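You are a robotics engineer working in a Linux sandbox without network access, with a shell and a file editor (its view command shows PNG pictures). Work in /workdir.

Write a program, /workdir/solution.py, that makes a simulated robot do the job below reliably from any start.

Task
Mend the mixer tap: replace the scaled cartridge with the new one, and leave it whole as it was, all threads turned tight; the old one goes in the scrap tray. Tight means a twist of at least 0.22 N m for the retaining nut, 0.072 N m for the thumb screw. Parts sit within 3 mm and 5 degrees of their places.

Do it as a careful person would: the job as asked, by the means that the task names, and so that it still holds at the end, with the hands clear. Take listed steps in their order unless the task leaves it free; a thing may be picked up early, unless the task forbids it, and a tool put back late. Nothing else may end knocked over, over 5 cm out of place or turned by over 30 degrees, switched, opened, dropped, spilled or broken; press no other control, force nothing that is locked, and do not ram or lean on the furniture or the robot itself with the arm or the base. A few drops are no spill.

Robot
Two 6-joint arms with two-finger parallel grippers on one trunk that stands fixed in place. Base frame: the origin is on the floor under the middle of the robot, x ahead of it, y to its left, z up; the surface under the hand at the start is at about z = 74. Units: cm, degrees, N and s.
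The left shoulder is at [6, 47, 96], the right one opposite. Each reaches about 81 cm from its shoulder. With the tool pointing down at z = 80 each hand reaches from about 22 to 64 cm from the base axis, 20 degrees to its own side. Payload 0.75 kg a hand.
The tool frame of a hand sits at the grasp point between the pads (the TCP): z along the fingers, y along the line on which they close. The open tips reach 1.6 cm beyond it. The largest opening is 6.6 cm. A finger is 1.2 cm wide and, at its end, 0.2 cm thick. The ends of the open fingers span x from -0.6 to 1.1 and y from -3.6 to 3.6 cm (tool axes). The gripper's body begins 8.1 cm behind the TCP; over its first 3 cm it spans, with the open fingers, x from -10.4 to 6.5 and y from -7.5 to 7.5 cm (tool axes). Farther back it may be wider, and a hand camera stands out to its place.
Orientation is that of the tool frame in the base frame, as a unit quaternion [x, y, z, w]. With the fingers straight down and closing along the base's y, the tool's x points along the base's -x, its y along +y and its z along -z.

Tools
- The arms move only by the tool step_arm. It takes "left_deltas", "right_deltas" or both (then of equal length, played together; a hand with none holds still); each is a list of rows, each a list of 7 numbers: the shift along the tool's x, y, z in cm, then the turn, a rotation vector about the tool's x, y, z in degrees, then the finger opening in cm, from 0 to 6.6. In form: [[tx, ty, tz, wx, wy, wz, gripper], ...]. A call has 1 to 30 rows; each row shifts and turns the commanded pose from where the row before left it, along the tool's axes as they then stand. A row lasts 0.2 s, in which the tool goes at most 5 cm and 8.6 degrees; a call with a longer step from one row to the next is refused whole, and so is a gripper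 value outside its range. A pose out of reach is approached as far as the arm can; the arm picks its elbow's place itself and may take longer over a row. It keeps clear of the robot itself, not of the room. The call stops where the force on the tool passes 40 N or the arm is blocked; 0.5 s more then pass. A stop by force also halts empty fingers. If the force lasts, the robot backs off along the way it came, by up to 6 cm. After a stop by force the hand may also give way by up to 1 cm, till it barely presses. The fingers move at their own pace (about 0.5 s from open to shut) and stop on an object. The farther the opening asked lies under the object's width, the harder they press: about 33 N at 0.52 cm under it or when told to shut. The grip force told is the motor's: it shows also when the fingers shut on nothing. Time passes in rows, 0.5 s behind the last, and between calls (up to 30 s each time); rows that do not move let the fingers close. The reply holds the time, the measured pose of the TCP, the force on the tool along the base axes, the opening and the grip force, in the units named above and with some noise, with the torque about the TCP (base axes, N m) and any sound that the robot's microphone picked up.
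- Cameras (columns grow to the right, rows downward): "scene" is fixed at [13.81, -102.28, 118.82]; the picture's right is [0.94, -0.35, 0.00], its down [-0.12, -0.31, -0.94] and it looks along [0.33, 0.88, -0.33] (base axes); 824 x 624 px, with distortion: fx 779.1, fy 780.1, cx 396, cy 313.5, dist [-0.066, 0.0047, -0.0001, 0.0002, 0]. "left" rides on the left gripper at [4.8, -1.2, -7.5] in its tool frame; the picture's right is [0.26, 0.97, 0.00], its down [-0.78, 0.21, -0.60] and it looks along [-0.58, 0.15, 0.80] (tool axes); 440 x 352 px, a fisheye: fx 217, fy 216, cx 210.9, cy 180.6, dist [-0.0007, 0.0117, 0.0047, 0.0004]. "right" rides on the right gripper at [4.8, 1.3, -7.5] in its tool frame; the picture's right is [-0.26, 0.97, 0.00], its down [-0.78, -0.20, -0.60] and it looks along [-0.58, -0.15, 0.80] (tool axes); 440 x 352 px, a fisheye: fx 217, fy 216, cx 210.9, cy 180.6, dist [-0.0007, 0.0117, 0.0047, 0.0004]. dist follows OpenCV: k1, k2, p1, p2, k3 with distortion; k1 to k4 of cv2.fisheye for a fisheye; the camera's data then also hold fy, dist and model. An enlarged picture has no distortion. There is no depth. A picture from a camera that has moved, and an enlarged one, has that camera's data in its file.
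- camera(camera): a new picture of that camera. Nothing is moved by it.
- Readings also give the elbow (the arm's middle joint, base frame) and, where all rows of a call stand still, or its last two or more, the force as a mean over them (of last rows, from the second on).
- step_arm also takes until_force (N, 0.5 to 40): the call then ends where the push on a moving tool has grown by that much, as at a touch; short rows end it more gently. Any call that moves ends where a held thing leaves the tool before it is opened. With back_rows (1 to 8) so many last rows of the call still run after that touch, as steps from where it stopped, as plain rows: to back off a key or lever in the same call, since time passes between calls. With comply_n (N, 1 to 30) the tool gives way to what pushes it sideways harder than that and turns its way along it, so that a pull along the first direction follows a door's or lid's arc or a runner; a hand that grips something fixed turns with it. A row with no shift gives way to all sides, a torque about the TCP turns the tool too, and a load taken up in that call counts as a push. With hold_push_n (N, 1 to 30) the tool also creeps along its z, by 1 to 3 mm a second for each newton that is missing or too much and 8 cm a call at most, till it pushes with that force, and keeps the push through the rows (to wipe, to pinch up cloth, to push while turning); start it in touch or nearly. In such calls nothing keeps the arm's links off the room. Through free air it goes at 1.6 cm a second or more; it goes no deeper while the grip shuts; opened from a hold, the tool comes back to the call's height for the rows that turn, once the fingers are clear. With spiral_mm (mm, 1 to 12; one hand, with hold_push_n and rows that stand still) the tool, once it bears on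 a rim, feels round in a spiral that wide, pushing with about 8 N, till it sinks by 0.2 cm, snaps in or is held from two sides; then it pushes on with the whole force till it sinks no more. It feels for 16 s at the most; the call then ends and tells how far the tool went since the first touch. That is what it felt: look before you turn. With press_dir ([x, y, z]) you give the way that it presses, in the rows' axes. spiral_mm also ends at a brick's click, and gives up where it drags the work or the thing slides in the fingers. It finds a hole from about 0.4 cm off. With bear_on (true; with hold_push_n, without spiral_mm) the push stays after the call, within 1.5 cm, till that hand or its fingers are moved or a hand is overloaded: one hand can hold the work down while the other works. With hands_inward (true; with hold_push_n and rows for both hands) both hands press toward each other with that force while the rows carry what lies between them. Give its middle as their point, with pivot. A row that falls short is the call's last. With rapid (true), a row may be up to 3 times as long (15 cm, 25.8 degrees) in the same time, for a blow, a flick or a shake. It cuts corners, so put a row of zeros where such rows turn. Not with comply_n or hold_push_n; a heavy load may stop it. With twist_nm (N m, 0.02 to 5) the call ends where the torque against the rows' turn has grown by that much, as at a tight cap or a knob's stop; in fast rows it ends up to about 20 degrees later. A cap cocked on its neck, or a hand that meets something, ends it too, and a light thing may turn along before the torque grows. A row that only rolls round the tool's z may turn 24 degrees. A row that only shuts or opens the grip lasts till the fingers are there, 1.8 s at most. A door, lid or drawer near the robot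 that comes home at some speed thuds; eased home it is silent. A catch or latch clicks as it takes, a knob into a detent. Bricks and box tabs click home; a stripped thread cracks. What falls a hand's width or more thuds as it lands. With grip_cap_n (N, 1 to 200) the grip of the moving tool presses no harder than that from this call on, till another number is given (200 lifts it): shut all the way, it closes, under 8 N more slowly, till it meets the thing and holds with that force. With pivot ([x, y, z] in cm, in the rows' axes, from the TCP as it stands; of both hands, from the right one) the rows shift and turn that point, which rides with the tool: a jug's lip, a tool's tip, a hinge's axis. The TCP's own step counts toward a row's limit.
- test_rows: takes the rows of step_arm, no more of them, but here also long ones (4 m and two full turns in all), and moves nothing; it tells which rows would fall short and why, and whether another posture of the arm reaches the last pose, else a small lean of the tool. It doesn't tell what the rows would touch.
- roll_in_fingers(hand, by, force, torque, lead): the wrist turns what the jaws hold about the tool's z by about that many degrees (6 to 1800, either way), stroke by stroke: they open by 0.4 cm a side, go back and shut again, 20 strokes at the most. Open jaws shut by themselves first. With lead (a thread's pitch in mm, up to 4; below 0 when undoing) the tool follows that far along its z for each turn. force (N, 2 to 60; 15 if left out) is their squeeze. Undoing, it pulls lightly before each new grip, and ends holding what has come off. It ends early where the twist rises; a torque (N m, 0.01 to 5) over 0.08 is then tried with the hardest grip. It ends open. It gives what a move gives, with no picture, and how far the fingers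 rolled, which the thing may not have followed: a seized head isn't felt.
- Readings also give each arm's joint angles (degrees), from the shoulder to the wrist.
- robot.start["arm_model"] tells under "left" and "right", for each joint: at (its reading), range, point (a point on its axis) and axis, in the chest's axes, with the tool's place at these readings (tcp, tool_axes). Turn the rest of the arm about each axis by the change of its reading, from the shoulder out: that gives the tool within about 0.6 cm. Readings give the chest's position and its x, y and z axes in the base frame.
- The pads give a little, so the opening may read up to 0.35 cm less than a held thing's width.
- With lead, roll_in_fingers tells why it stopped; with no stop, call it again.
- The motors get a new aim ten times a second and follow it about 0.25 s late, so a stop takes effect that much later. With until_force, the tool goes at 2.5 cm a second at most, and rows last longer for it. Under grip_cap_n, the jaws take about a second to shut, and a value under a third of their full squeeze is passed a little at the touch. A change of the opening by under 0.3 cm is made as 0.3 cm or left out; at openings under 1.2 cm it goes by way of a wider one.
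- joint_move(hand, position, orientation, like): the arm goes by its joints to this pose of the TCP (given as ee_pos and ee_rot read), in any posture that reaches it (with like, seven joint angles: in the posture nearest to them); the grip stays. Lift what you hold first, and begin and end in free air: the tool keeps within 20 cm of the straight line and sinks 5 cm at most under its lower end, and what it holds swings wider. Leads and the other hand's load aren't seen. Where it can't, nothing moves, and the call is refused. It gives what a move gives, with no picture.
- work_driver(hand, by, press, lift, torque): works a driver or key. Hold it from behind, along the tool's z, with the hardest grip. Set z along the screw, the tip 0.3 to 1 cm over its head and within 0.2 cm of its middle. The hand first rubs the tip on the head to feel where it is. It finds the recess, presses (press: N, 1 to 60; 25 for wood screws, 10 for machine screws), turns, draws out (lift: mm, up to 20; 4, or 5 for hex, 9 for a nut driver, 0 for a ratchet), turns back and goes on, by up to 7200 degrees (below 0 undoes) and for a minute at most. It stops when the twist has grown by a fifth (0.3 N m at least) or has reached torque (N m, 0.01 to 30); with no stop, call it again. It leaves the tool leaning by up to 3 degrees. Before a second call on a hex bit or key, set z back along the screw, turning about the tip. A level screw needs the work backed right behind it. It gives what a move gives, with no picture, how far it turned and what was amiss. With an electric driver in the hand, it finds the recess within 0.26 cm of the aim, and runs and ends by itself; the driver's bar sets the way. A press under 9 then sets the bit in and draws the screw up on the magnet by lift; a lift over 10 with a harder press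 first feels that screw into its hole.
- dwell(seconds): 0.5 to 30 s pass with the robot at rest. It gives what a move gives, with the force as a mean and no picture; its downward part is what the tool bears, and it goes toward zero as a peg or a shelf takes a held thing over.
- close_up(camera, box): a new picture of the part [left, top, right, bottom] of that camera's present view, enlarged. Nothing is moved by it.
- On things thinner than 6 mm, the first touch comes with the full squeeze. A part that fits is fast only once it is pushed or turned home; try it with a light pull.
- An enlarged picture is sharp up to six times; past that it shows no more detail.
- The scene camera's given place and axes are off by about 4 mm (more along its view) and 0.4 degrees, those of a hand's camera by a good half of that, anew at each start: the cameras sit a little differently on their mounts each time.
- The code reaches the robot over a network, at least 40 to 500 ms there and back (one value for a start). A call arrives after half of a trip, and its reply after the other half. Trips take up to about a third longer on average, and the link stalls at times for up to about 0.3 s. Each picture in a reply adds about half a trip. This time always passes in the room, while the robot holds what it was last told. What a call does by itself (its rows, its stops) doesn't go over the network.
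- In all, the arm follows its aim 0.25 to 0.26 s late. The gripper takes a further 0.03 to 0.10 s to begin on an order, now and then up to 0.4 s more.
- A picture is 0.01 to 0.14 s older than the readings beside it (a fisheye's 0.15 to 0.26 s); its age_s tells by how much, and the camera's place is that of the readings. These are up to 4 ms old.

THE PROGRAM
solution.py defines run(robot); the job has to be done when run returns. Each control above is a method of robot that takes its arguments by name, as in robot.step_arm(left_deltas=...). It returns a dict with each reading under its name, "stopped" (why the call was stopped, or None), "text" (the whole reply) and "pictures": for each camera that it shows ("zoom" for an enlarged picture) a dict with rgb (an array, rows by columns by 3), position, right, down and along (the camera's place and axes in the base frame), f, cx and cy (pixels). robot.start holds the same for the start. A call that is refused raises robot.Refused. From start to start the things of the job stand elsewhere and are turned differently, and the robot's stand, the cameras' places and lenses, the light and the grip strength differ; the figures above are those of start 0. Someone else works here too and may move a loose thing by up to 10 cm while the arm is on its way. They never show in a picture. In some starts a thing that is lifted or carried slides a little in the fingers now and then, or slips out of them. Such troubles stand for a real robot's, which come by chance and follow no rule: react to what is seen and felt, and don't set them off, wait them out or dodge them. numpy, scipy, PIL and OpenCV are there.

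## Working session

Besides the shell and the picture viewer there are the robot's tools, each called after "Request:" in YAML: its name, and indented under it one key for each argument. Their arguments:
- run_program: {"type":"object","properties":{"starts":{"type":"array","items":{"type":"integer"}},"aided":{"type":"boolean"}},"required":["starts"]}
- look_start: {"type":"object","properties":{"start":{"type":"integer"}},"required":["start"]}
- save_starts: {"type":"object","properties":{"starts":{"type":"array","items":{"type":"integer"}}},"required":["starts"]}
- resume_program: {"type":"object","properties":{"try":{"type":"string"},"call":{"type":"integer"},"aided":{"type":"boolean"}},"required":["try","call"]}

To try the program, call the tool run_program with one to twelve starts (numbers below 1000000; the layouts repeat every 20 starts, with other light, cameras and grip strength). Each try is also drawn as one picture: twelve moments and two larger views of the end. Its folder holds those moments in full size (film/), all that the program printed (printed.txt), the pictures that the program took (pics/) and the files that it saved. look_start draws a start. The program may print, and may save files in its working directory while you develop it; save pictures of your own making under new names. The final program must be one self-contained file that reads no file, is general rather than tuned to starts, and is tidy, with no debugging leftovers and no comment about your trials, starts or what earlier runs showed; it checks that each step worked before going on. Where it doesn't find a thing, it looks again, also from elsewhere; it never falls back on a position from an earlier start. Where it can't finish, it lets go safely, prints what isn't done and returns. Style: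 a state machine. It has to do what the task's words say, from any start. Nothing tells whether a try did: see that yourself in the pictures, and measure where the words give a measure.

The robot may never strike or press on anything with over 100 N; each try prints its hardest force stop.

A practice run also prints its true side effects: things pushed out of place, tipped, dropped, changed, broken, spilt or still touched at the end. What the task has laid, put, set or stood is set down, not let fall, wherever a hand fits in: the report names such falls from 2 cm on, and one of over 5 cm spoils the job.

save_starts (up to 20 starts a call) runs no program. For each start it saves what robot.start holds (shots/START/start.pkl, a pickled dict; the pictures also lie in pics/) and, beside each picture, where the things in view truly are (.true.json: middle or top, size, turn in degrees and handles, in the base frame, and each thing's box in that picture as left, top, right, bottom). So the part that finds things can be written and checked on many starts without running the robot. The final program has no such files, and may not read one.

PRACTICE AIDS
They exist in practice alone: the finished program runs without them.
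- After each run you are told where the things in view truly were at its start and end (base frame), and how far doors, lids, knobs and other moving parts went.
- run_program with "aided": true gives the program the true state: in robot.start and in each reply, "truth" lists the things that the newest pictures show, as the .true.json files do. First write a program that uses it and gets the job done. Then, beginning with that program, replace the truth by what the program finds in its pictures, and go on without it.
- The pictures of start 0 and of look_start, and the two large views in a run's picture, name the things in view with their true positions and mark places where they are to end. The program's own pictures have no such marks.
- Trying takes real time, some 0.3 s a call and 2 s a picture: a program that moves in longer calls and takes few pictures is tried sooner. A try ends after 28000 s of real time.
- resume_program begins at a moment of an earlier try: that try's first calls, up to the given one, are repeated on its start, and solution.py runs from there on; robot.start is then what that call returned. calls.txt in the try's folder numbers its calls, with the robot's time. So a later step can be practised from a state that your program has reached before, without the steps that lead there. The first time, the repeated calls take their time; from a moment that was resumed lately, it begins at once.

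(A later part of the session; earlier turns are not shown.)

```bash
cd /workdir/dev; cat src/00_head.py src/10_geometry.py src/20_belief.py src/30_shapes.py
```

```text
"""Mends the mixer tap: strips it, swaps the cartridge, and builds it up again.

Units are cm, degrees, N and s. A frame is a 4 x 4 matrix; a twist is a small shift and a small turn, six numbers.
"""
import contextlib
import copy
from typing import NamedTuple

import cv2
import numpy as np
from scipy.spatial import ConvexHull
from scipy.spatial.transform import Rotation


# ---------------------------------------------------------------- frames

def frame(rotation=np.eye(3), origin=(0, 0, 0)):
    result = np.eye(4)
    result[:3, :3] = rotation
    result[:3, 3] = origin
    return result


def shift(x=0.0, y=0.0, z=0.0):
    return frame(origin=(x, y, z))


def turn(x=0.0, y=0.0, z=0.0):
    return frame(cv2.Rodrigues(np.radians(np.array([x, y, z], float)))[0])


def invert(pose):
    return frame(pose[:3, :3].T, -pose[:3, :3].T @ pose[:3, 3])


def apply(pose, points):
    return np.asarray(points) @ pose[:3, :3].T + pose[:3, 3]


def from_twist(twist):
    return shift(*twist[:3]) @ turn(*twist[3:])


def to_twist(pose):
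    return np.r_[pose[:3, 3], Rotation.from_matrix(pose[:3, :3]).as_rotvec(degrees=True)]


def carry(pose):
    """The matrix that restates a twist of a frame as the twist of another frame fixed in it at `pose`."""
    x, y, z = np.radians(pose[:3, 3])
    back = pose[:3, :3].T
    return np.block([[back, back @ np.array([[0, z, -y], [-z, 0, x], [y, -x, 0]])], [np.zeros((3, 3)), back]])


def heading(pose):
    return np.degrees(np.arctan2(pose[1, 0], pose[0, 0]))


def wrap(angle, period=360.0):
    return (angle + period / 2) % period - period / 2


def norm(vector):
    return float(np.linalg.norm(vector))


DOWN = turn(y=180)


class Chain:
    """Kinematics of one arm, from the model that the robot gives of itself."""
    JOINTS = [0, 1, 3, 4, 5, 6]
    SPARE = 1.4    # reach that is left unused: a stretched arm is hard to steer

    def __init__(self, start, side):
        model = start["arm_model"][side]
        chest = np.array(start["chest position"])
        self.home = np.array(model["at"])[self.JOINTS]
        self.limits = np.array(model["range"])[self.JOINTS]
        self.points = np.array(model["point"])[self.JOINTS] + chest
        axes = np.array(model["axis"])[self.JOINTS]
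        self.axes = axes / np.linalg.norm(axes, axis=1, keepdims=True)
        self.tool = frame(Rotation.from_matrix(np.array(model["tool_axes"]).T).as_matrix(), model["tcp"] + chest)
        self.shoulder = self.points[1]
        self.wrist = apply(invert(self.tool), self.points[4])
        self.reach = norm(self.points[2] - self.points[1]) + norm(self.points[4] - self.points[2]) - self.SPARE

    def forward(self, joints):
        """The tool's pose, and its twist per degree of each joint."""
        pose, axes, points = np.eye(4), [], []
        for axis, point, angle in zip(self.axes, self.points, joints - self.home):
            axes.append(pose[:3, :3] @ axis)
            points.append(apply(pose, point))
            step = turn(*(axis * angle))
            step[:3, 3] = point - step[:3, :3] @ point
            pose = pose @ step
        pose = pose @ self.tool
        sweep = np.radians(np.cross(axes, pose[:3, 3] - np.array(points)))
        return pose, np.vstack([(sweep @ pose[:3, :3]).T, (np.array(axes) @ pose[:3, :3]).T])

    def inverse(self, pose, joints):
        joints = np.array(joints, float)
        for _ in range(40):
            at, jacobian = self.forward(joints)
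            step = np.linalg.solve(jacobian.T @ jacobian + 1e-6 * np.eye(6), jacobian.T @ to_twist(invert(at) @ pose))
            joints += step / max(1.0, np.abs(step).max() / 15)
            if np.abs(step).max() < 1e-3:
                break
        return joints


# ---------------------------------------------------------------- what is known of every pose

class Belief:
    """A Kalman filter over a tree of frames: the arms with their errors, the cameras and the things of the job.

    An arm is the branch "base" (its stand), "joints" (the reading, bent by unknown joint offsets), the tool
    itself (a little slack that changes with posture) and "eye" (the camera on its mount).
    """
    SLACK = np.array([0.03, 0.03, 0.03, 0.08, 0.08, 0.08])

    def __init__(self):
        self.covariance = np.zeros((0, 0))
        self.block, self.parent, self.local = {}, {}, {}
        self.chains, self.offsets, self.readings = {}, {}, {}

    def put(self, name, parent, pose, sigma):
        """Enters a frame, forgetting what was known of it."""
        if name not in self.block:
            size = len(self.covariance)
            self.block[name] = slice(size, size + 6)
            self.covariance = np.pad(self.covariance, (0, 6))
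        self.covariance[self.block[name]] = 0
        self.covariance[:, self.block[name]] = 0
        self.parent[name], self.local[name] = parent, pose
        self.loosen(name, sigma)

    def loosen(self, name, doubt):
        """Adds to a frame's uncertainty: six sigmas, or a covariance."""
        self.covariance[self.block[name], self.block[name]] += np.diag(np.square(doubt)) if np.ndim(doubt) == 1 else doubt

    def add_arm(self, side, chain, mount):
        self.chains[side], self.offsets[side + " joints"] = chain, np.zeros(6)
        self.put(side + " base", None, shift(*chain.shoulder), [0.6, 0.6, 0.3, 0.25, 0.25, 0.1])
        self.put(side + " joints", side + " base", None, [0.8, 1.0, 1.2, 2.0, 3.0, 3.0])
        self.put(side, side + " joints", np.eye(4), self.SLACK)
        self.put(side + " eye", side, mount, [0.15, 0.15, 0.2, 0.25, 0.25, 0.25])

    def read(self, side, pose, joints):
        """Takes a new reading of an arm; what was known of its slack fades as the posture changes."""
        if side in self.readings:
            travel = norm((joints - self.readings[side][1]) * [1, 1, 1, 0.5, 0.5, 0.2])
            keep = np.exp(-travel / 25)
            self.local[side] = from_twist(keep * to_twist(self.local[side]))
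            self.covariance[self.block[side]] *= keep
            self.covariance[:, self.block[side]] *= keep
            self.loosen(side, self.SLACK * np.sqrt(1 - keep ** 2))
        self.readings[side] = pose, joints

    def world(self, name):
        """A frame's pose in the base frame, and how its twist depends on the filter's errors."""
        if name is None:
            return np.eye(4), np.zeros((6, len(self.covariance)))
        local, own = self.local[name], np.eye(6)
        if name in self.offsets:
            side = name.split()[0]
            chain, (reading, joints) = self.chains[side], self.readings[side]
            bent, own = chain.forward(joints + self.offsets[name])
            local = shift(*-chain.shoulder) @ bent @ invert(chain.forward(joints)[0]) @ reading
        pose, jacobian = self.world(self.parent[name])
        jacobian = carry(local) @ jacobian
        jacobian[:, self.block[name]] += own
        return pose @ local, jacobian

    def relative(self, name, seen_from):
        (pose, jacobian), (origin, origin_jacobian) = self.world(name), self.world(seen_from)
        pose = invert(origin) @ pose
        return pose, jacobian - carry(pose) @ origin_jacobian

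    def pose(self, name, seen_from=None):
        return self.relative(name, seen_from)[0]

    def spread(self, name, seen_from=None):
        jacobian = self.relative(name, seen_from)[1]
        return jacobian @ self.covariance @ jacobian.T

    def attach(self, name, parent, sigma):
        """Makes a thing ride with another frame from now on, where it is now."""
        pose, jacobian = self.relative(name, parent)
        change = np.eye(len(self.covariance))
        change[self.block[name]] = jacobian
        self.covariance = change @ self.covariance @ change.T
        self.parent[name], self.local[name] = parent, pose
        self.loosen(name, sigma)

    def update(self, name, seen_from, information, pull):
        """Takes in a measurement of a relative pose, given as the cost e'He/2 - g'e of its twist e."""
        jacobian = self.relative(name, seen_from)[1]
        cross = self.covariance @ jacobian.T
        gain = cross @ np.linalg.inv(np.eye(6) + information @ jacobian @ cross)
        self.covariance -= gain @ information @ cross.T
        self.covariance = (self.covariance + self.covariance.T) / 2
        correction = gain @ pull
        for other, block in self.block.items():
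            if other in self.offsets:
                self.offsets[other] += correction[block]
            else:
                self.local[other] = self.local[other] @ from_twist(correction[block])

    def snapshot(self):
        return copy.deepcopy(vars(self))

    def restore(self, snapshot):
        vars(self).update(copy.deepcopy(snapshot))

    def know(self, name, seen_from, pose, sigma):
        """Takes in that a frame stands at `pose`; an infinite sigma leaves that part free."""
        information = np.diag(1 / np.square(sigma))
        self.update(name, seen_from, information, information @ to_twist(invert(self.pose(name, seen_from)) @ pose))


# ---------------------------------------------------------------- shapes

ANY = (0.0, 0.0, 0.0)
COOL = (-1.0, 0.0, 1.0)
RED = (1.0, -1.0, 0.0)
BRASS = (0.5, 0.5, -1.0)
BROWN = (1.5, -2.3, 0.5)
DARK = (-0.33, -0.33, -0.33)


def prism(outline, bottom, top):
    return [(x, y, z) for x, y in outline for z in (bottom, top)]


def oblong(half_x, half_y, y=0.0):
    return [(-half_x, y - half_y), (half_x, y - half_y), (half_x, y + half_y), (-half_x, y + half_y)]


def ring(radius, count=24):
    angles = np.arange(count) * 2 * np.pi / count
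    return radius * np.c_[np.cos(angles), np.sin(angles)]


class Shape:
    """The edges that a thing shows and the convex solids that it hides others with, in its own frame.

    An edge point is a row of place, direction, outward side and tint: the mix of log colours in which the
    inside is stronger than the outside, or ANY for an edge of unknown look. The thing looks the same after a
    turn by `period` degrees (0: after any turn), and is told from what it stands on by its marked edges.
    A `rough` shape is so many times less exact than the others.
    """

    def __init__(self, period=0, rough=1.0):
        self.period, self.rough = period, rough
        self.rows, self.marks, self.walls, self.solids, self.corners = [], [], [], [], np.zeros((0, 3))

    def solid(self, points):
        self.solids.append(np.unique(ConvexHull(points).equations.round(6), axis=0))
        self.corners = np.vstack([self.corners, points])
        return self

    def mark(self, tint, last=1):
        """Marks the edges that were added last."""
        self.marks += [np.c_[rows[:, :9], np.tile(tint, (len(rows), 1))] for rows in self.rows[-last:]]
        return self

    def line(self, a, b, outward, tint=ANY, step=0.2):
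        self.rows.append(self.segment(a, b, outward, tint, step))
        return self

    @staticmethod
    def segment(a, b, outward, tint, step):
        a, b = np.array(a, float), np.array(b, float)
        count = max(2, int(norm(b - a) / step))
        along = (np.arange(count)[:, None] + 1) / (count + 1)
        return np.c_[a + (b - a) * along, np.tile(np.r_[(b - a) / norm(b - a), outward, tint], (count, 1))]

    def loop(self, outline, z, tint=ANY, step=0.2, corner=0.0):
        for a, b in zip(np.array(outline), np.roll(outline, -1, axis=0)):
            x, y = along = (b - a) / norm(b - a)
            self.line((*(a + corner * along), z), (*(b - corner * along), z), (y, -x, 0), tint, step)
        return self

    def circle(self, radius, z, tint=ANY, centre=(0, 0)):
        unit = ring(1.0, int(np.clip(radius * 30, 16, 60)))
        zero = np.zeros(len(unit))
        self.rows.append(np.c_[centre + radius * unit, zero + z, -unit[:, 1], unit[:, 0], zero, unit, zero,
                               np.tile(tint, (len(unit), 1))])
        return self

    def round(self, bottom, top, radius, top_radius=None, tint=None):
        """A cylinder or cone about the z axis; with a tint, its outline counts as an edge."""
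        top_radius = top_radius or radius
        if tint is not None:
            self.walls.append((bottom, top, radius, top_radius, tint))
        return self.solid([(*p, bottom) for p in ring(radius)] + [(*p, top) for p in ring(top_radius)])

    def edges(self, eye):
        rows = list(self.rows)
        for bottom, top, radius, top_radius, tint in self.walls:
            reach = radius + (top_radius - radius) * (eye[2] - bottom) / (top - bottom)
            if abs(reach) < norm(eye[:2]):
                for side in (-1, 1):
                    angle = np.arctan2(eye[1], eye[0]) + side * np.arccos(reach / norm(eye[:2]))
                    out = np.array([np.cos(angle), np.sin(angle)])
                    rows.append(self.segment((*out * radius, bottom), (*out * top_radius, top), (*out, 0), tint, 0.15))
        return np.vstack(rows)

    def distance(self, points):
        return min((points @ planes[:, :3].T + planes[:, 3]).max(axis=1).min() for planes in self.solids)

    def hides(self, points, eye, margin):
        hidden = np.zeros(len(points), bool)
        for planes in self.solids:
            height = points @ planes[:, :3].T + planes[:, 3] - margin
            rate = (eye - points) @ planes[:, :3].T + 1e-12
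            crossing = -height / rate
            enter = np.where(rate < 0, crossing, 0).max(axis=1)
            hidden |= np.maximum(enter, 0) < np.minimum(np.where(rate > 0, crossing, 1).min(axis=1), 1)
        return hidden


def finger_shape(width):
    shape = Shape()
    for side in (-1, 1):
        def at(x, y, z):
            return x, side * (width / 2 + y), z
        shape.solid([at(x, y, z) for z, xs, ys in ((1.6, (-0.15, 0.87), (0, 0.25)), (-1.5, (-1.25, 1.45), (0.25, 1.55)),
                                                   (-6, (-2.8, 2.3), (0.6, 3.5))) for x in xs for y in ys])
        shape.line(at(0.863, 0.274, 1.4), at(1.447, 1.545, -1.5), (1, side, 0), DARK)
        if width > 3.7:
            shape.line(at(0.05, 0, 1.6), at(0.7, 0, 1.6), (0, -side, 0.3), DARK, 0.1)
            shape.line(at(-0.268, 0.025, 1.3), at(-1.238, 0.293, -1.5), (-0.3, -side, 0), DARK)
    return shape


def hand_points(width):
    """Points on the fingers, the camera and the gripper's body."""
    fingers = finger_shape(width).corners
    between = (fingers.reshape(2, 3, 4, 3)[:, 1:] + fingers.reshape(2, 3, 4, 3)[:, :-1]).reshape(-1, 3) / 2
    body = [(x, y, -8.1) for x in np.linspace(-10.4, 6.5, 7) for y in np.linspace(-7.5, 7.5, 6)]
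    return np.vstack([fingers, between, body, prism([(x, y) for x in (3.5, 7) for y in (-3, 0, 3)], -8, -5.8)])


def tray_shape(half_x, half_y, height, period, tint, mark):
    shape = Shape(period, 10).loop(oblong(half_x, half_y), height - 0.2, tint, 0.5, 1.8).mark(mark, 4)
    for side in (-1, 1):
        shape.solid(prism([(side * x, y) for x in (half_x - 0.4, half_x - 0.1) for y in (-half_y, half_y)], 0, height - 0.2))
        shape.solid(prism([(x, side * y) for y in (half_y - 0.4, half_y - 0.1) for x in (-half_x, half_x)], 0, height - 0.2))
    return shape


def tap_shape(rough):
    shape = Shape(180, rough).loop(oblong(8.0, 7.5), 0.37, COOL, 0.3).mark(COOL, 4).solid(prism(oblong(7.9, 7.4), 0, 0.3))
    shape.solid(prism(oblong(4.7, 3.7), 0.4, 4.2)).round(4, 12.3, 2.52)
    return shape.solid(prism(oblong(1.7, 5.8, -5.8), 6, 10.5)) if rough == 1 else shape


def lever_shape():
    shape = Shape(360).round(0, 2.2, 2.05, 1.97).solid([(x, y, z + rise) for x in (-1.1, 1.1) for z in (1.4, 1.95)
                                                        for y, rise in ((-1.5, 0), (-8.7, 0.75))])
    for side in (-1, 1):
        shape.line((side * 1.15, -2.4, 2), (side * 1.04, -6.5, 2.4), (side, 0, 0))
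    shape.circle(1.96, 2.2).mark(COOL, 3)
    return shape.circle(0.28, 2.27).circle(0.225, 2.15, COOL, (0.5, -3.07)).circle(0.225, 2.15, RED, (-0.5, -3.07))


def cartridge_shape(tint, mark):
    shape = Shape(180).round(0, 3.35, 1.74, tint=tint).circle(1.74, 3.35).mark(mark).circle(1.74, 0.05, tint)
    shape.round(3.35, 4.72, 1.195, tint=ANY).circle(1.195, 3.5).circle(1.195, 4.72)
    shape.loop(oblong(0.27, 0.27), 6.55, DARK, 0.1).mark(DARK, 4)
    shape.solid(prism(oblong(0.5, 0.5), 4.7, 6.55)).loop(oblong(0.5, 0.5), 6.6, ANY, 0.1).loop(oblong(0.5, 0.5), 4.72, ANY, 0.1)
    for side in (-1, 1):
        shape.solid(prism([(side * x, y) for x in (1.65, 2.0) for y in (-0.38, 0.38)], 2.7, 3.45))
        shape.line((side * 2.0, -0.38, 3.45), (side * 2.0, 0.38, 3.45), (side, 0, 0), ANY, 0.05)
        shape.line((side * 1.65, -0.38, 3.45), (side * 1.65, 0.38, 3.45), (-side, 0, 0), ANY, 0.08)
        for y in (-0.38, 0.38):
            shape.line((side * 1.7, y, 3.45), (side * 2.0, y, 3.45), (0, np.sign(y), 0), ANY, 0.05)
    return shape


TABLE_Z = 74.0
FLOOR = 0.4

SHAPES = {
    "plate": tap_shape(10),
    "tap": tap_shape(1),
    "neck": Shape().round(0, 0.9, 2.0).circle(2.63, 0).circle(2.025, 0.9, BRASS),
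    "tray": tray_shape(12.6, 12.6, 1.6, 90, ANY, BROWN),
    "holder": Shape().round(0, 1.3, 1.2, tint=COOL).circle(1.2, 1.3, COOL).circle(1.2, 0, COOL).circle(0.24, 1.2, DARK),
    "scrap": tray_shape(7.5, 6, 3, 180, RED, RED),
    "cover": Shape().round(0, 1.28, 1.195, 1.165, ANY).circle(1.165, 1.28).mark(COOL).circle(1.195, 0),
    "screw": Shape().round(0, 0.77, 0.79, tint=BRASS).circle(0.79, 0.77).mark(BRASS).circle(0.69, 0.9),
    "lever": lever_shape(),
    "dome": (Shape().round(0, 1.65, 2.64).round(1.65, 2.52, 2.64, 2.13)
             .circle(2.64, 1.65).circle(2.13, 2.52).mark(COOL).circle(1.32, 2.7)),
    "nut": Shape().round(0, 1.6, 2.33).circle(2.33, 1.6).mark(BRASS).circle(1.27, 1.6).mark(DARK),
    "old": cartridge_shape(ANY, DARK),
    "new": cartridge_shape(COOL, COOL),
}
```

```bash
cd /workdir/dev; cat src/40_vision.py src/50_arm.py
```

```text
# ---------------------------------------------------------------- pictures

class View:
    """One picture, and the lens that it was taken through."""

    def __init__(self, picture):
        self.rgb = picture["rgb"]
        self.light = self.rgb.astype(np.float32) + 12
        self.size = np.array(self.rgb.shape[1::-1])
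        self.focus = np.array([picture["f"], picture.get("fy", picture["f"])])
        self.centre = np.array([picture["cx"], picture["cy"]])
        self.fisheye = picture.get("model") == "fisheye"
        self.dist = np.array(picture.get("dist", np.zeros(5)), float)
        axes = np.array([picture["right"], picture["down"], picture["along"]]).T
        self.pose = frame(Rotation.from_matrix(axes).as_matrix(), picture["position"])

    def project(self, points):
        k = self.dist
        if self.fisheye:
            radius = np.linalg.norm(points[..., :2], axis=-1, keepdims=True) + 1e-9
            angle = np.arctan2(radius, points[..., 2:])
            flat = points[..., :2] / radius * angle * np.polyval([*k[::-1], 1], np.minimum(angle, 1.4) ** 2)
        else:
            flat = points[..., :2] / np.maximum(points[..., 2:], 1e-2)
            flat = flat * np.polyval([k[1], k[0], 1], np.minimum(np.sum(flat ** 2, axis=-1, keepdims=True), 1))
        return flat * self.focus + self.centre

    def inside(self, pixels, border=3):
        return np.all((pixels > border) & (pixels < self.size - 1 - border), axis=-1)

    def sample(self, pixels, image):
        return cv2.remap(image, pixels.astype(np.float32), None, cv2.INTER_LINEAR, borderMode=cv2.BORDER_REPLICATE)

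    def slopes(self, blur):
        """The picture, blurred by about so many pixels, and its slopes to the right and downward."""
        smooth = cv2.GaussianBlur(self.light, (0, 0), blur)
        return smooth, *(cv2.Sobel(smooth, -1, x, 1 - x, ksize=1, scale=blur / 2) for x in (1, 0))

    def edginess(self, pixels, normal, tint, blur, close=False):
        """How much each of a row of pixels per edge point looks like that edge.

        Slopes count against the brightness at each pixel, or for a `close` row against its mean, which is exacter.
        """
        level, by_x, by_y = (self.sample(pixels, image) for image in self.slopes(blur))
        level = level.mean(axis=1, keepdims=True) if close else level
        nx, ny = normal.T[:, :, None, None].astype(np.float32)
        across, along = (by_x * nx + by_y * ny) / level, (by_y * nx - by_x * ny) / level
        tinted = -np.einsum("npc,nc->np", across, tint) - np.abs(np.einsum("npc,nc->np", along, tint))
        plain = np.subtract(*(np.sqrt(np.einsum("npc,npc->np", slope, slope)) for slope in (across, along))) / 1.7
        return np.where(tint.any(axis=1)[:, None], tinted, plain)

    def candidates(self, shape, ground, reach, headings, blockers):
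        """The likeliest poses of a shape within `reach` of the origin of the frame `ground`, standing on its xy plane."""
        marks = np.vstack(shape.marks)
        marks = marks[::max(1, len(marks) // 40)]
        size = np.linalg.norm(marks[:, :2], axis=1).max()
        step = float(np.clip(size / 10, 0.15, 0.8))
        shades = np.log(self.slopes(1.0)[0])
        for other, pose in blockers:
            shades[self.covered(other, pose)] = np.nan
        shades[[0, -1]] = shades[:, [0, -1]] = np.nan
        rim = int(size / step) + 3
        ticks = step * np.arange(-int(reach / step) - rim, int(reach / step) + rim + 1)
        grid = np.stack(np.meshgrid(ticks, ticks, 0.0, indexing="ij"), axis=-1)[:, :, 0]
        keys = [(round(mark[2] * 2) / 2, *mark[9:]) for mark in marks]
        plans = {key: self.sample(self.project(apply(ground @ shift(z=key[0]), grid)), shades) @ np.float32(key[1:]) / 0.2
                 for key in set(keys)}
        spots = grid[rim:-rim, rim:-rim, :2]
        scores = np.zeros((len(headings), *spots.shape[:2]), np.float32)
        for score, angle in zip(scores, headings):
            sides = (apply(turn(z=angle), marks[:, :3] + side * step * marks[:, 6:9]) for side in (-1, 1))
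            for key, *cells in zip(keys, *(np.round(side[:, :2] / step).astype(int) + rim for side in sides)):
                inner, outer = (plans[key][i:i + len(spots), j:j + len(spots)] for i, j in cells)
                score += cv2.patchNaNs(np.tanh(inner - outer), 0) / len(marks)
        scores[:, np.linalg.norm(spots, axis=-1) > reach] = 0
        poses = []
        for _ in range(8):
            angle, *spot = best = np.unravel_index(scores.argmax(), scores.shape)
            if scores[best] > 0.2:
                poses.append(shift(*spots[tuple(spot)]) @ turn(z=headings[angle]))
            scores[:, np.linalg.norm(spots - spots[tuple(spot)], axis=-1) < 6 * step] = 0
        return poses

    def covered(self, shape, pose):
        """Which pixels a shape covers."""
        small = np.stack(np.meshgrid(*(np.arange(0, size, 4.0) for size in self.size)), axis=-1)
        flat = ((small - self.centre) / self.focus).reshape(-1, 2)
        angle = np.linalg.norm(flat, axis=1, keepdims=True) + 1e-9
        rays = np.c_[flat / angle * np.sin(angle), np.cos(angle)] if self.fisheye else np.c_[flat, np.ones(len(flat))]
        mask = shape.hides(apply(invert(pose), 100 * rays), invert(pose)[:3, 3], 0.2).reshape(small.shape[:2])
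        return cv2.resize(mask.astype(np.uint8), tuple(self.size), interpolation=cv2.INTER_NEAREST) > 0

    def box_for(self, points):
        """The part of this fisheye's view whose enlargement just holds the points."""
        flat = np.clip(points[:, :2] / np.maximum(points[:, 2:], 1e-2), -1.1, 1.1)
        middle, half = (flat.max(axis=0) + flat.min(axis=0)) / 2, np.ptp(flat, axis=0).max() / 2
        want = np.r_[middle - half, middle + half]
        aim = want.copy()
        for _ in range(12):
            sides = self.project(np.array([[aim[0], middle[1], 1], [middle[0], aim[1], 1],
                                           [aim[2], middle[1], 1], [middle[0], aim[3], 1]]))
            box = np.clip(sides[range(4), [0, 1, 0, 1]], 0, np.tile(self.size, 2))
            corners = (box[[[0, 1], [2, 1], [2, 3], [0, 3]]] - self.centre) / self.focus
            got = cv2.fisheye.undistortPoints(corners[:, None], np.eye(3), self.dist)[:, 0]
            aim = np.clip(aim + 0.6 * (want - np.r_[got.min(axis=0), got.max(axis=0)]), -1.2, 1.2)
        return [int(value) for value in np.round(box)]


class Fit:
    """Lays a shape's edges onto those in a picture, starting from a pose in the camera's frame and its covariance."""
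    CONTRAST = 0.03
    BIAS = np.array([0.015, 0.015, 0.03, 0.3, 0.3, 0.1])

    def __init__(self, view, shape, pose, covariance, blockers):
        self.view, self.shape, self.pose, self.blockers = view, shape, pose, blockers
        ray = np.r_[0.004 * invert(pose)[:3, 3], 0, 0, 0]
        self.bias = (np.diag(self.BIAS ** 2) + np.outer(ray, ray)) * shape.rough ** 2
        self.prior = covariance + self.bias
        self.twist = np.zeros(6)
        self.share, self.count, self.surprise = 0.0, 0, 0.0
        if self.search():
            for reach in (4.0, 2.5, 2.0):
                self.refine(reach)

    def trace(self):
        """The visible edge points at the present twist: pixel, outward normal, tint and motion per twist."""
        pose = self.pose @ from_twist(self.twist)
        eye = invert(pose)[:3, 3]
        rows = self.shape.edges(eye)
        seen = apply(pose, rows[:, :3])
        shown = ~self.shape.hides(rows[:, :3], eye, -0.03) & (seen[:, 2] > 1) & self.view.inside(self.view.project(seen))
        for shape, other in self.blockers:
            shown &= ~shape.hides(apply(invert(other), seen), invert(other)[:3, 3], 0.06)
        rows = rows[shown]

        def pixels(points, twist=np.zeros(6)):
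            return self.view.project(apply(pose @ from_twist(twist), points))
        at = pixels(rows[:, :3])
        along = pixels(rows[:, :3] + 0.01 * rows[:, 3:6]) - at
        normal = along[:, ::-1] * [1, -1] / (np.linalg.norm(along, axis=1, keepdims=True) + 1e-12)
        normal *= np.sign(np.sum(normal * (pixels(rows[:, :3] + 0.01 * rows[:, 6:9]) - at), axis=1, keepdims=True))
        motion = np.stack([(pixels(rows[:, :3], 0.01 * unit) - at) / 0.01 for unit in np.eye(6)], axis=-1)
        return at, normal, rows[:, 9:], motion

    def search(self):
        """Narrows a cloud of twists down on the best-looking ones, from blurred edges to sharp ones."""
        random = np.random.default_rng(0)
        cloud, stiffness = 2.0 * self.prior, np.linalg.inv(self.prior)
        for _ in range(8):
            at, normal, tint, motion = (part[::1 + len(part) // 120] for part in self.trace())
            if len(at) < 12:
                return False
            across = np.einsum("ni,nij->nj", normal, motion)
            scatter = np.sqrt(np.mean(np.sum(across @ cloud * across, axis=1)))
            if scatter < 1.0:
                break
            steps = random.multivariate_normal(np.zeros(6), cloud, 800)
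            look = self.view.edginess(at[:, None] + steps @ motion.transpose(0, 2, 1), normal, tint, max(1.0, scatter / 4))
            twists = self.twist + steps
            score = 100 * np.tanh(look / (2 * self.CONTRAST)).mean(axis=0) - np.sum(twists @ stiffness * twists, axis=1) / 2
            best = twists[np.argsort(score)[-30:]]
            self.twist, cloud = best.mean(axis=0), 1.5 * np.cov(best.T) + 0.05 * cloud
        return True

    def refine(self, reach):
        at, normal, tint, motion = self.trace()
        if len(at) < 12:
            self.share, self.count = 0.0, 0
            return
        steps = np.arange(-reach - 0.5, reach + 0.6, 0.5)
        look = self.view.edginess(at[:, None] + normal[:, None] * steps[:, None], normal, tint, 1.0, close=True)
        before, here, after = look[:, :-2], look[:, 1:-1], look[:, 2:]
        peaks = np.where((here >= before) & (here >= after), here * (1 - 0.6 * (steps[1:-1] / reach) ** 2), -1)
        pick = np.arange(len(at)), peaks.argmax(axis=1)
        found = (peaks[pick] > 0) & (here[pick] > self.CONTRAST / 2)
        bend = np.minimum(before[pick] - 2 * here[pick] + after[pick], -1e-9)
        across = np.einsum("ni,nij->nj", normal, motion)
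        offset = steps[1:-1][pick[1]] + 0.25 * np.clip((before[pick] - after[pick]) / bend, -2, 2) + across @ self.twist
        for _ in range(4):
            miss = offset - across @ self.twist
            weight = found * np.tanh(here[pick] / self.CONTRAST) / (1 + (miss / (reach / 3)) ** 2) * min(1.0, 100 / len(at))
            information, pull = across.T * weight @ across, across.T @ (weight * offset)
            self.twist = np.linalg.solve(information + np.linalg.inv(self.prior), pull)
        soften = np.linalg.inv(np.eye(6) + information @ self.bias)
        self.information, self.pull = soften @ information, soften @ pull
        self.good = found & (np.abs(miss) < max(1.2, 0.025 * self.view.focus[0] / self.pose[2, 3]))
        self.share, self.count = self.good.mean(), len(at)
        self.surprise = np.sqrt(self.twist @ np.linalg.solve(self.prior, self.twist))

    def evidence(self, covariance):
        """The log likelihood of this fit, if the pose that it started from was as unsure as `covariance`."""
        mixed = np.eye(6) + self.information @ covariance
        return (self.pull @ covariance @ np.linalg.solve(mixed, self.pull) - np.linalg.slogdet(mixed)[1]) / 2

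# ---------------------------------------------------------------- the arms

class Arm:
    """One arm with its fingers and camera. Poses are true ones, as far as the belief knows them."""
    PLAY = np.array([0.09, 0.6, 0.24, 0.15, 0.12, 0.15])
    STIFFNESS = np.array([75, 463, 396, 17, 65, 18])    # of each joint, in N cm per degree
    OPEN = 6.6
    SWING = 162.0
    STEP = 0.2

    def __init__(self, robot, belief, side):
        self.robot, self.belief, self.side = robot, belief, side
        self.chain = Chain(robot.start, side)
        self.lens = View(robot.start["pictures"][side])
        self.mount = invert(self.read_pose(robot.start)) @ self.lens.pose
        belief.add_arm(side, self.chain, self.mount)
        self.eye = side + " eye"
        self.opening = self.OPEN
        self.lead = np.zeros(6)
        self.heard = ""
        self.take(robot.start)

    def read_pose(self, reply):
        return frame(Rotation.from_quat(reply[self.side + "_ee_rot"]).as_matrix(), reply[self.side + "_ee_pos"])

    def take(self, reply):
        reading = self.read_pose(reply)
        self.joints = np.array(reply[self.side + "_joint angles"])[Chain.JOINTS]
        at, jacobian = self.chain.forward(self.joints)
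        self.joints += np.linalg.solve(jacobian.T @ jacobian + 1e-3 * np.eye(6), jacobian.T @ to_twist(invert(at) @ reading))
        self.belief.read(self.side, reading, self.joints)
        self.width, self.squeeze = reply[self.side + "_width"], reply[self.side + "_grasp_force"]
        self.force, self.torque = np.array(reply[self.side + "_force"]), np.array(reply[self.side + "_ft_torque"])
        self.stopped = reply["stopped"]
        self.heard += "".join(line for line in reply["text"].splitlines() if line.startswith("heard"))

    @property
    def pose(self):
        return self.belief.pose(self.side)

    def in_model(self, pose):
        """A true pose of the tool, as the arm's model has it."""
        base = self.belief.local[self.side + " base"] @ shift(*-self.chain.shoulder)
        rest = invert(self.chain.forward(self.joints)[0]) @ self.belief.readings[self.side][0] @ self.belief.local[self.side]
        return invert(base) @ pose @ invert(rest)

    def solve(self, pose, near):
        """The joint readings at which the tool truly has this pose."""
        offsets = self.belief.offsets[self.side + " joints"]
        return self.chain.inverse(self.in_model(pose), near + offsets) - offsets

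    def lack(self, pose):
        """By how much the arm is too short for a pose."""
        return norm(apply(self.in_model(pose), self.chain.wrist) - self.chain.shoulder) - self.chain.reach

    def feasible(self, pose, tip=0.0):
        """The pose, leaning outward about the point `tip` cm ahead of the TCP as far as the arm's reach asks."""
        pivot, bearing = apply(pose, [0, 0, tip]), np.radians(self.bearing(pose))
        for _ in range(6):
            lean = np.degrees(max(0.0, self.lack(pose)) / (norm(self.chain.wrist) + tip))
            pose = shift(*pivot) @ turn(lean * np.sin(bearing), -lean * np.cos(bearing)) @ shift(*-pivot) @ pose
        return pose

    def send(self, rows, **options):
        rows = [[float(value) for value in row] + [float(self.opening)] for row in rows]
        self.take(self.robot.step_arm(**{self.side + "_deltas": rows}, **options))

    def drive(self, path, rest=0, **options):
        """Goes through joint readings, a row each; every joint's aim leads by the play that its friction leaves."""
        before, lead, aims = self.joints, self.lead, [self.joints + self.lead]
        for last, joints in zip([before] + path, path):
            lead = np.clip(lead + (joints - last) * self.PLAY / 0.06, -self.PLAY, self.PLAY)
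            aims.append(joints + lead)
        aimed = [self.chain.forward(aim)[0] for aim in aims + aims[-1:] * rest]
        rows = [to_twist(invert(a) @ b) for a, b in zip(aimed, aimed[1:])]
        for first in range(0, len(rows), 30):
            self.send(rows[first:first + 30], **options)
            if self.stopped:
                self.lead = np.zeros(6)
                return
        moved = (self.joints - before) * np.sign(lead) > 0.06
        self.lead = np.where(moved, lead, np.clip(aims[-1] - self.joints, -0.7 * self.PLAY, 0.7 * self.PLAY))

    def follow(self, poses, **options):
        path = [self.joints]
        for pose in poses:
            last = path[-1]
            joints = self.solve(self.feasible(pose), last)
            step = to_twist(invert(self.chain.forward(last)[0]) @ self.chain.forward(joints)[0])
            count = int(max(norm(step[:3]) / 3.8, norm(step[3:]) / 7.2)) + 1
            path += [last + (joints - last) * (row + 1) / count for row in range(count)]
        self.drive(path[1:], **options)

    def bearing(self, pose):
        return np.degrees(np.arctan2(*(pose[:3, 3] - self.chain.shoulder)[1::-1]))

    def wrist_turn(self, pose):
        """How far the hand is turned, seen from above, from where its last joint is centred."""
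        return wrap(heading(pose @ DOWN) - self.bearing(pose))

    def line(self, target, start=None, pace=3.0):
        """Poses along the straight way to a target, at most `pace` cm apart, that keep the last joint in its range."""
        start = self.pose if start is None else start
        spin = self.wrist_turn(target) - self.wrist_turn(start) + self.bearing(target) - self.bearing(start)
        lean, way = to_twist(invert(turn(z=spin) @ start) @ target)[3:], target[:3, 3] - start[:3, 3]
        count = int(np.ceil(max(norm(way) / pace, (abs(spin) + norm(lean)) / min(6.5, 8 * pace), 1e-3)))
        return [frame((turn(z=spin * part) @ start @ turn(*lean * part))[:3, :3], start[:3, 3] + way * part)
                for part in np.arange(1, count + 1) / count]

    def go(self, target, pace=3.0, **options):
        self.follow(self.line(target, pace=pace), **options)

    def miss(self, target, tip=0.0):
        """How far the point `tip` cm ahead of the TCP is off its place, and the tool off its axes, in the tool's frame."""
        return to_twist(invert(target @ shift(z=tip)) @ self.pose @ shift(z=tip))

    def nudge(self, target, tip=0.0, spin=0.0):
        """A short move by the three big joints alone: the wrist's joints slip by too much at a time."""
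        jacobian = carry(shift(z=tip)) @ self.chain.forward(self.joints)[1]
        step = np.r_[np.linalg.solve(jacobian[:3, :3].T @ jacobian[:3, :3] + 2e-4 * np.eye(3),
                                     -jacobian[:3, :3].T @ self.miss(target, tip)[:3]), 0, 0, spin]
        self.drive([self.joints + step / 2, self.joints + step])

    def settle(self, target, tip=0.0, within=0.07):
        """Brings the point `tip` cm ahead of the TCP to its place, asking less as it goes on, and tells whether it did."""
        target, lag = self.feasible(target, tip), np.zeros(2)
        for attempt in range(20):
            miss, ease = self.miss(target, tip), min(1 + attempt / 8, 2.2)
            if norm(miss[3:]) > ease * (0.6 + 4 * within):
                self.go(target, pace=0.5)
            elif norm(miss[:2]) > ease * within or abs(miss[2]) > ease * max(within, 0.14):
                self.nudge(target, tip)
            else:
                return True
            lag = 0.8 * lag + self.miss(target, tip)[:2]
            if self.stopped or self.force[2] > 13 or norm(lag) > 1.1:
                break
        return False

    def creep(self, rise, force, over=None, tip=0.0, spin=0.0):
        """Goes up (or down) in short steps until something holds against it with that force, and then eases off.

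        With `over`, a pose, it keeps above that; with `spin`, it turns by so much a step while it is held back.
        It tells whether it got all the way.
        """
        sign, goal = np.sign(rise), self.pose[2, 3] + rise
        free, lag = 2.0, 0.0
        for _ in range(int(abs(rise) / self.STEP) + 12):
            before = self.pose
            if sign * (goal - before[2, 3]) < 0.05:
                return True
            length = min(self.STEP, abs(goal - before[2, 3]) + 0.04)
            base = before if over is None or lag > 0.15 else shift(z=before[2, 3] - over[2, 3]) @ over
            self.nudge(shift(z=sign * length) @ base, tip, spin * (lag > 0.3 and abs(self.joints[5] + spin) < self.SWING))
            gain, against = sign * (self.pose[2, 3] - before[2, 3]), -sign * self.force[2]
            lag = max(0.0, lag + length - gain)
            if gain > 0.6 * length and against < 6:
                free, lag = max(against, 1.0), 0.0
            elif self.stopped or against > free + force:
                break
        if not self.stopped:
            self.send([np.r_[self.pose[2, :3] * -sign * min(lag, 0.5 + force / 12), 0, 0, 0]])
        return sign * (goal - self.pose[2, 3]) < 0.05

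    def press(self, force):
        """Bears straight down on what the fingers touch with that force, by the give of each joint, and eases off."""
        pose, jacobian = self.chain.forward(self.joints)
        give = np.degrees(jacobian[:3].T @ pose[2, :3]) * -force / self.STIFFNESS
        self.drive([self.joints + give * part for part in (0.2, 0.4, 0.6, 0.75, 0.9, 1, 1, 1, 1, 0.6, 0.3, 0)])

    def roll(self, angle, step=24.0, **options):
        """Turns the last joint alone."""
        count = int(np.ceil(abs(angle) / step))
        for first in range(0, count, 30):
            self.send([[0, 0, 0, 0, 0, angle / count]] * min(30, count - first), **options)
            if self.stopped:
                return

    def grip(self, opening, **options):
        self.opening = opening
        self.send([np.zeros(6)], **options)

    def picture(self, points=None):
        """The camera's whole view, or the enlarged part of it that holds the points (given in the camera's frame)."""
        if points is None:
            view = View(self.robot.camera(camera=self.side)["pictures"][self.side])
        else:
            view = View(self.robot.close_up(camera=self.side, box=self.lens.box_for(points))["pictures"]["zoom"])
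        self.belief.read(self.side, view.pose @ invert(self.mount), self.joints)
        return view
```

```bash
cd /workdir/dev; sed -n 1,360p src/70_job.py
```

```text
# ---------------------------------------------------------------- the job

class Setback(Exception):
    """A step did not work."""


class Thread(NamedTuple):
    turns: int           # from where it catches to its seat
    pitch: float
    pace: float          # degrees a row for running it in
    snug: float          # rise of the twist that tells that it is home
    step: float          # degrees at a time for tightening it
    steps: int           # over so many of those the twist is read
    tight: float         # the mean twist that leaves it well over the one asked for

    @property
    def length(self):
        return self.turns * self.pitch


class Part(NamedTuple):
    seat: float          # height of its foot over the table when it is fitted
    depth: float         # how far it slides on from the first touch to its seat
    hold: float          # height of the TCP over its foot
    width: float         # opening of the fingers on it
    rolls: tuple = ()    # headings of the hand against its own; any, if none is given
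    thread: Thread = None
    press: float = 0     # opening of the fingertips that press it on, if it snaps on
    room: float = 1.6    # how much wider the fingers open to get round it


CARTRIDGE = Part(10.4, 3.0, 6.7, 0.95, (90, 0, 180, -90))
PARTS = {
    "old": CARTRIDGE,
    "new": CARTRIDGE,
    "nut": Part(12.5, 1.4, 1.9, 4.6, thread=Thread(3, 0.2, 5.5, 0.1, 2.5, 3, 0.4)),
    "dome": Part(12.4, 1.7, 1.9, 5.16, press=3.1),
    "lever": Part(15.2, 1.8, 2.0, 4.0, (90,)),
    "screw": Part(17.5, 1.0, 1.85, 1.45, thread=Thread(4, 0.075, 11, 0.06, 4.0, 8, 0.09), room=1.25),
    "cover": Part(17.5, 0.9, 1.9, 2.3, press=0.6),
}
AS_FOUND = ["old", "nut", "dome", "lever", "screw", "cover"]
MENDED = ["new"] + AS_FOUND[1:]
HOLDER = 1.3
SEATED = np.array([0.02, 0.02, 0.03, 0.2, 0.2, 1.5])


def hand_at(point, roll):
    return shift(*point) @ turn(z=roll) @ DOWN


class Cell:
    """The two arms among the things on the table: where they may go, and how they find, take and set down a thing."""
    HIGH = 102.0
    NEAREST = 27.5    # the table reaches well nearer to the robot than this

    def __init__(self, robot):
        self.belief = Belief()
        self.sight = Sight(self.belief)
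        self.right, self.left = Arm(robot, self.belief, "right"), Arm(robot, self.belief, "left")
        self.stack = list(AS_FOUND)
        self.aside = {"new"}
        self.askew = False
        self.proud = 0.0    # how far the top part stands up on its thread, going by the turns

    def pose(self, name):
        return self.belief.pose(name)

    def held(self, arm):
        return next((name for name in self.sight.things if self.belief.parent[name] == arm.side), None)

    def safe_height(self, arm, way):
        """How high the TCP has to be to pass over everything near the points of a way."""
        name, height = self.held(arm), TABLE_Z
        hang = 1.6 if name is None else max(1.6, self.belief.local[name][2, 3] + (name == "screw"))
        for other in self.sight.things - {name}:
            corners = apply(self.pose(other), SHAPES[other].corners)
            gaps = np.linalg.norm(corners[:, None, :2] - way, axis=-1).min(axis=1)
            height = max(height, *(corners[:, 2] + 1.5 + np.where(gaps < 11, hang, np.where(gaps < 15, -5, -99))))
        return height

    def travel(self, arm, target):
        """Goes up, across and down."""
        start = arm.pose
        height = max(start[2, 3], target[2, 3], self.safe_height(arm, np.linspace(start[:2, 3], target[:2, 3], 30)))
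        poses = [start]
        for pose in (shift(z=height - start[2, 3]) @ start, shift(z=height - target[2, 3]) @ target, target):
            if norm(to_twist(invert(poses[-1]) @ pose) * [1, 1, 1, 0.2, 0.2, 0.2]) > 0.3 or pose is target:
                poses += arm.line(pose, poses[-1])
        arm.follow(poses[1:], rest=1)
        self.check_move(arm)

    def missing(self, name, what="is not where it was"):
        """Forgets where a thing is, so that it is looked for anew, and gives the setback to raise."""
        self.sight.things.discard(name)
        if self.belief.parent[name] in self.belief.chains:
            self.belief.attach(name, None, np.zeros(6))
        return Setback(f"the {name} {what}")

    def check_move(self, arm):
        name = self.held(arm)
        if name and arm.width < PARTS[name].width - 0.45:
            raise self.missing(name, "left the fingers")
        if arm.stopped:
            raise Setback(f"the {arm.side} arm was stopped: {arm.stopped}")

    def confirm(self, arm, *names, also=()):
        if not self.sight.look(arm, *names, also=also):
            raise self.missing(names[0])

    def back_off(self, arm):
        """Gets a hand straight up out of whatever it was doing."""
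        if self.held(arm) is None:
            arm.grip(min(arm.OPEN, arm.width + 1.6))
        if arm.pose[2, 3] < self.HIGH - 4:
            arm.creep(0.6, 10)
            self.withdraw(arm, 6)

    def park(self, arm):
        arm.opening = arm.OPEN if self.held(arm) is None else arm.opening
        self.travel(arm, hand_at((30, 0.75 * arm.chain.shoulder[1], self.HIGH + 2), 0))

    def view_from(self, arm, point, height, roll):
        """Brings the camera over a point, with the TCP at that height."""
        pose = hand_at((*point[:2], height), roll) @ shift(x=0.2 * (height - point[2]) - 4)
        self.travel(arm, shift(z=max(0.0, self.safe_height(arm, pose[None, :2, 3]) - height)) @ pose)

    def hunt(self, arm, name, ground, reach, height):
        """Looks for a standing thing round the origin of `ground`, from one place after another."""
        centre = ground[:3, 3]
        for x, y, swing in ((0, 0, 0), (-8, 8, 70), (-8, -8, -70), (6, 0, 0)):
            spot = centre + (x, y, 0)
            self.view_from(arm, spot, height, arm.bearing(shift(*spot)) + swing)
            around = apply(invert(self.belief.pose(arm.eye)), spot + prism(ring(10, 8), 0, 3)) if name in PARTS else None
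            if self.sight.search(arm, arm.picture(around), name, ground, reach):
                return
        raise Setback(f"the {name} was not found")

    def last_place(self, name, level):
        return shift(*self.pose(name)[:2, 3], TABLE_Z + level) @ turn(z=heading(self.pose(name)))

    def find_tray(self, ground):
        """Finds the parts tray, the screw's holder in one of its corners, and what has been put aside in it."""
        arm, sight = self.right, self.sight
        known = self.aside & sight.things
        sight.things -= {"holder", *known}
        self.hunt(arm, "tray", ground, 22, 98)

        def trial(angle):
            sight.enter("holder", "tray", turn(z=angle) @ shift(8.5, 8.5, FLOOR), sight.STANDING * [0.2, 0.2, 1, 1, 1, 1])
            self.belief.attach("holder", None, np.zeros(6))
            return sight.fit(arm, view, "holder")
        for swing in (60, -60, 0):
            view = sight.enlarge(arm, "tray")
            if sight.best([lambda angle=angle: trial(angle) for angle in (0, 90, 180, 270)], 0.55):
                break
            self.view_from(arm, self.pose("tray")[:3, 3], 94, arm.bearing(self.pose("tray")) + swing)
        else:
            raise self.missing("tray", "shows no holder")
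        for name in sorted(self.aside, key=MENDED.index):
            if name == "screw" and name in known:
                sight.enter(name, "holder", shift(z=HOLDER), SEATED * 2)
                self.belief.attach(name, None, np.zeros(6))
            else:
                sight.search(arm, view, name, self.pose("tray") @ shift(z=FLOOR), 17)

    def find_part(self, arm, name):
        if name in self.aside:
            self.find_tray(self.last_place("tray", 0))
        if name not in self.sight.things:
            self.hunt(arm, name, self.last_place(name if name in self.belief.local else "tray", FLOOR / 2), 22, 94)
            self.belief.loosen(name, [0, 0, FLOOR / 2, 0, 0, 0])
            self.aside |= {name} - {"old"}

    # ------------------------------------------------------------ the tap

    def seat(self, name):
        self.sight.enter(name, "tap", shift(z=PARTS[name].seat), SEATED)

    def top(self):
        """What can be seen at the top of the tap."""
        shown = self.stack[-1:] + ["lever"] * (self.stack[-1:] in (["screw"], ["cover"]))
        return shown + ["neck"] * (len(self.stack) < 2)

    def find_tap(self, first_view=None):
        arm, sight = self.right, self.sight
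        ground = self.last_place("tap", 0) if first_view is None else shift(40, -10, TABLE_Z)
        sight.things -= {"tap", "neck", *self.stack}
        if first_view is None or not sight.search(arm, first_view, "plate", ground, 24):
            self.hunt(arm, "plate", ground, 24, self.HIGH)
        self.view_from(arm, self.pose("plate")[:3, 3] + (0, 0, 18), self.HIGH - 1, arm.bearing(self.pose("plate")))
        view = sight.enlarge(arm, "plate", room=4)
        sight.search(arm, view, "plate", self.pose("plate"), 6)
        sight.things.remove("plate")
        plate = self.pose("plate")

        def trial(angle):
            sight.sighted(arm, "tap", plate @ turn(z=angle), 0.4)
            sight.enter("neck", "tap", shift(z=12.4), SEATED / 4)
            for name in self.stack:
                self.seat(name)
            return sight.fit(arm, view, "tap") + (sight.fit(arm, view, "lever", 0.3) if "lever" in self.stack else 0.5)
        angles = (0, 90, 180, 270) if "lever" in self.stack else [90 * round(heading(invert(plate) @ ground) / 90)]
        if not sight.best([lambda angle=angle: trial(angle) for angle in angles], 1.2):
            raise Setback("the tap was not made out")

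    def over_tap(self, height, swing):
        tap = self.pose("tap")
        return hand_at(tap[:3, 3] + (0, 0, height), self.right.bearing(tap) + swing)

    def calibrate(self):
        """Looks at the tap with the hand turned several ways, which tells the errors of the arm and its camera."""
        arm = self.right
        for height, swing in ((25, -40), (24, -130), (23, 130), (22.5, 40)):
            self.travel(arm, self.over_tap(height, swing))
            self.confirm(arm, "tap", self.top()[0], "right", also=self.top()[1:])
            self.sight.look(arm, *self.top())

    def sight_tap(self, arm):
        self.confirm(arm, "tap", self.top()[0], also=self.top()[1:])

    # ------------------------------------------------------------ taking and setting down

    def opening_for(self, name):
        return min(Arm.OPEN, PARTS[name].width + PARTS[name].room)

    def grip_pose(self, name, roll):
        return hand_at(self.pose(name)[:3, 3] + (0, 0, PARTS[name].hold), roll)

    def choose_roll(self, arm, name, wanted):
        """The hand's heading for a grip: one that the wrist can do, with room for the fingers, near the wanted one."""
        rolls = [heading(self.pose(name)) + roll for roll in PARTS[name].rolls] or wanted + np.arange(0, 360, 30)
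        beneath = [name, "holder", "tap", "neck", *self.stack] if name in self.stack else [name, "holder"]

        def cost(roll):
            pose = self.grip_pose(name, roll)
            room = self.sight.clearance(apply(pose, hand_points(self.opening_for(name))), *beneath)
            return 1000 * (abs(arm.wrist_turn(pose)) > arm.SWING + 1) - 300 * min(room, 1.0) + abs(wrap(roll - wanted))
        return min(rolls, key=cost)

    def approach(self, arm, name, wanted):
        """Brings the open fingers round a thing, looking at it on the way."""
        roll = self.choose_roll(arm, name, wanted)
        arm.opening = self.opening_for(name)
        self.travel(arm, shift(z=3.5 + (name in self.stack)) @ self.grip_pose(name, roll))
        if name in self.stack:
            self.sight_tap(arm)
            self.sight.look(arm, name)
        elif not (self.sight.orient if PARTS[name] is CARTRIDGE else self.sight.look)(arm, name):
            raise self.missing(name)
        roll = self.choose_roll(arm, name, wanted if PARTS[name].rolls else roll)
        miss = arm.miss(arm.feasible(self.grip_pose(name, roll), 1.6), 1.6)
        if norm(miss[:2]) > 0.4 or abs(miss[5]) > 5:
            arm.go(shift(z=3) @ self.grip_pose(name, roll), pace=1, rest=1)
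            self.sight.look(arm, name)
        arm.go(shift(z=0.2) @ self.grip_pose(name, roll), pace=0.6)
        self.check_move(arm)

    def close_on(self, arm, name):
        """Centres the open fingers on a thing, and shuts them."""
        if not arm.settle(self.grip_pose(name, heading(arm.pose @ DOWN)), 1.6):
            raise Setback(f"the fingers do not get round the {name}")
        arm.grip(0)
        if abs(arm.width - PARTS[name].width) > 0.35:
            width = arm.width
            arm.grip(self.opening_for(name))
            raise Setback(f"the fingers shut to {width} cm, which is not the {name}")

    def hold(self, arm, name):
        """Notes that a thing now rides between the fingers."""
        self.askew = False
        self.belief.attach(name, arm.side, np.zeros(6))
        self.belief.loosen(name, self.sight.in_fingers(name, [0.03, 0.15, 0.03, 0.4, 0.6, 2]))
        local = self.belief.local[name]
        pad = shift(z=PARTS[name].hold - 1.4)
        row = local[:3, :3][1] @ carry(pad)[:3] / 0.02
        self.belief.update(name, arm.side, np.outer(row, row), -row * (local @ pad)[1, 3] / 0.02)

    def sight_held(self, arm, name, also=()):
        self.check_move(arm)
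        return self.sight.look(arm, name, also=also) or self.sight.look(arm, name)

    def pull(self, arm, name, force):
        """Takes hold of the gripped part and raises it a little, unless it is fast."""
        before = self.belief.snapshot()
        self.hold(arm, name)
        free = arm.creep(0.5, force, spin=-12 * bool(PARTS[name].press))
        if not free:
            self.belief.restore(before)
            arm.grip(0)
        return free

    def lift(self, arm, name, height):
        arm.go(shift(z=height) @ arm.pose, pace=0.4, rest=1)
        self.sight_held(arm, name)

    def pick_up(self, arm, name, roll):
        self.approach(arm, name, roll)
        self.close_on(arm, name)
        if not self.pull(arm, name, 15):
            raise Setback(f"the {name} is stuck")
        self.aside.discard(name)
        self.lift(arm, name, 1.8 if name == "screw" else 1.2)

    def placing(self, name, pose):
        """The tool's pose that puts the held thing at `pose`."""
        return pose @ invert(self.belief.local[name])

    def upright(self, name, point, roll):
        """The pose of the held thing, standing at a point, in which the hand has that heading."""
        return shift(*point) @ turn(z=roll - heading(self.placing(name, np.eye(4)) @ DOWN))

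    def set_down(self, arm, name, pose):
        tip = self.belief.local[name][2, 3]
        self.travel(arm, self.placing(name, shift(z=2.5) @ pose))
        self.sight_held(arm, name)
        arm.go(self.placing(name, shift(z=0.7) @ pose), pace=0.5)
        arm.settle(self.placing(name, shift(z=0.5) @ pose), tip, 0.25)
        self.check_move(arm)
        if arm.creep(-1.8, 3, tip=tip):
            raise Setback(f"the {name} did not come to stand")
        self.belief.know(name, None, pose, [np.inf, np.inf, 0.08, np.inf, np.inf, np.inf])
        self.let_go(arm, name)
        self.belief.loosen(name, [0.05, 0.05, 1, 10, 10, 0.5])
        self.belief.know(name, None, shift(z=pose[2, 3] - self.pose(name)[2, 3]) @ shift(*self.pose(name)[:3, 3])
                         @ turn(z=heading(self.pose(name))), [np.inf, np.inf, 0.02, 0.05, 0.05, np.inf])
        self.withdraw(arm, 3.5)
        self.confirm(arm, name)

    def let_go(self, arm, name):
        self.belief.attach(name, None, np.full(6, 0.05))
        arm.grip(self.opening_for(name))

    def withdraw(self, arm, height):
        arm.go(shift(z=height) @ arm.pose, pace=0.8, rest=1)

    def free_place(self, name, points, roll, merit):
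        """Where among the points the held thing and the hand have room, and `merit` is highest."""
        def worth(point):
            pose = self.upright(name, point, roll)
            hand = apply(self.placing(name, pose), hand_points(self.opening_for(name)))
            room = self.sight.clearance(np.vstack([hand, apply(pose, SHAPES[name].corners)]))
            return 30 * min(room, 1.2) + 4 * min(room, 3.5) + merit(point)
        return self.upright(name, max(points, key=worth), roll)

    def put_in(self, arm, name, tray):
        """Stands the held part on a free spot in a tray."""
        roll = -90 if tray == "tray" else arm.bearing(self.pose(tray))
        self.view_from(arm, self.pose(tray)[:3, 3], 92, roll)
        self.sight_held(arm, name)
        self.confirm(arm, tray)
        x, y, _ = SHAPES[tray].corners.max(axis=0) - 3.5
        points = apply(self.pose(tray), [(x * i / 6, y * j / 6, FLOOR) for i in range(-6, 7) for j in range(-6, 7)])
        self.set_down(arm, name, self.free_place(name, points, roll, lambda point: -0.1 * norm(point - self.pose("tap")[:3, 3])))

    # ------------------------------------------------------------ fitting and threads

    def mount(self, arm, name, base, seat, roll, rest):
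```

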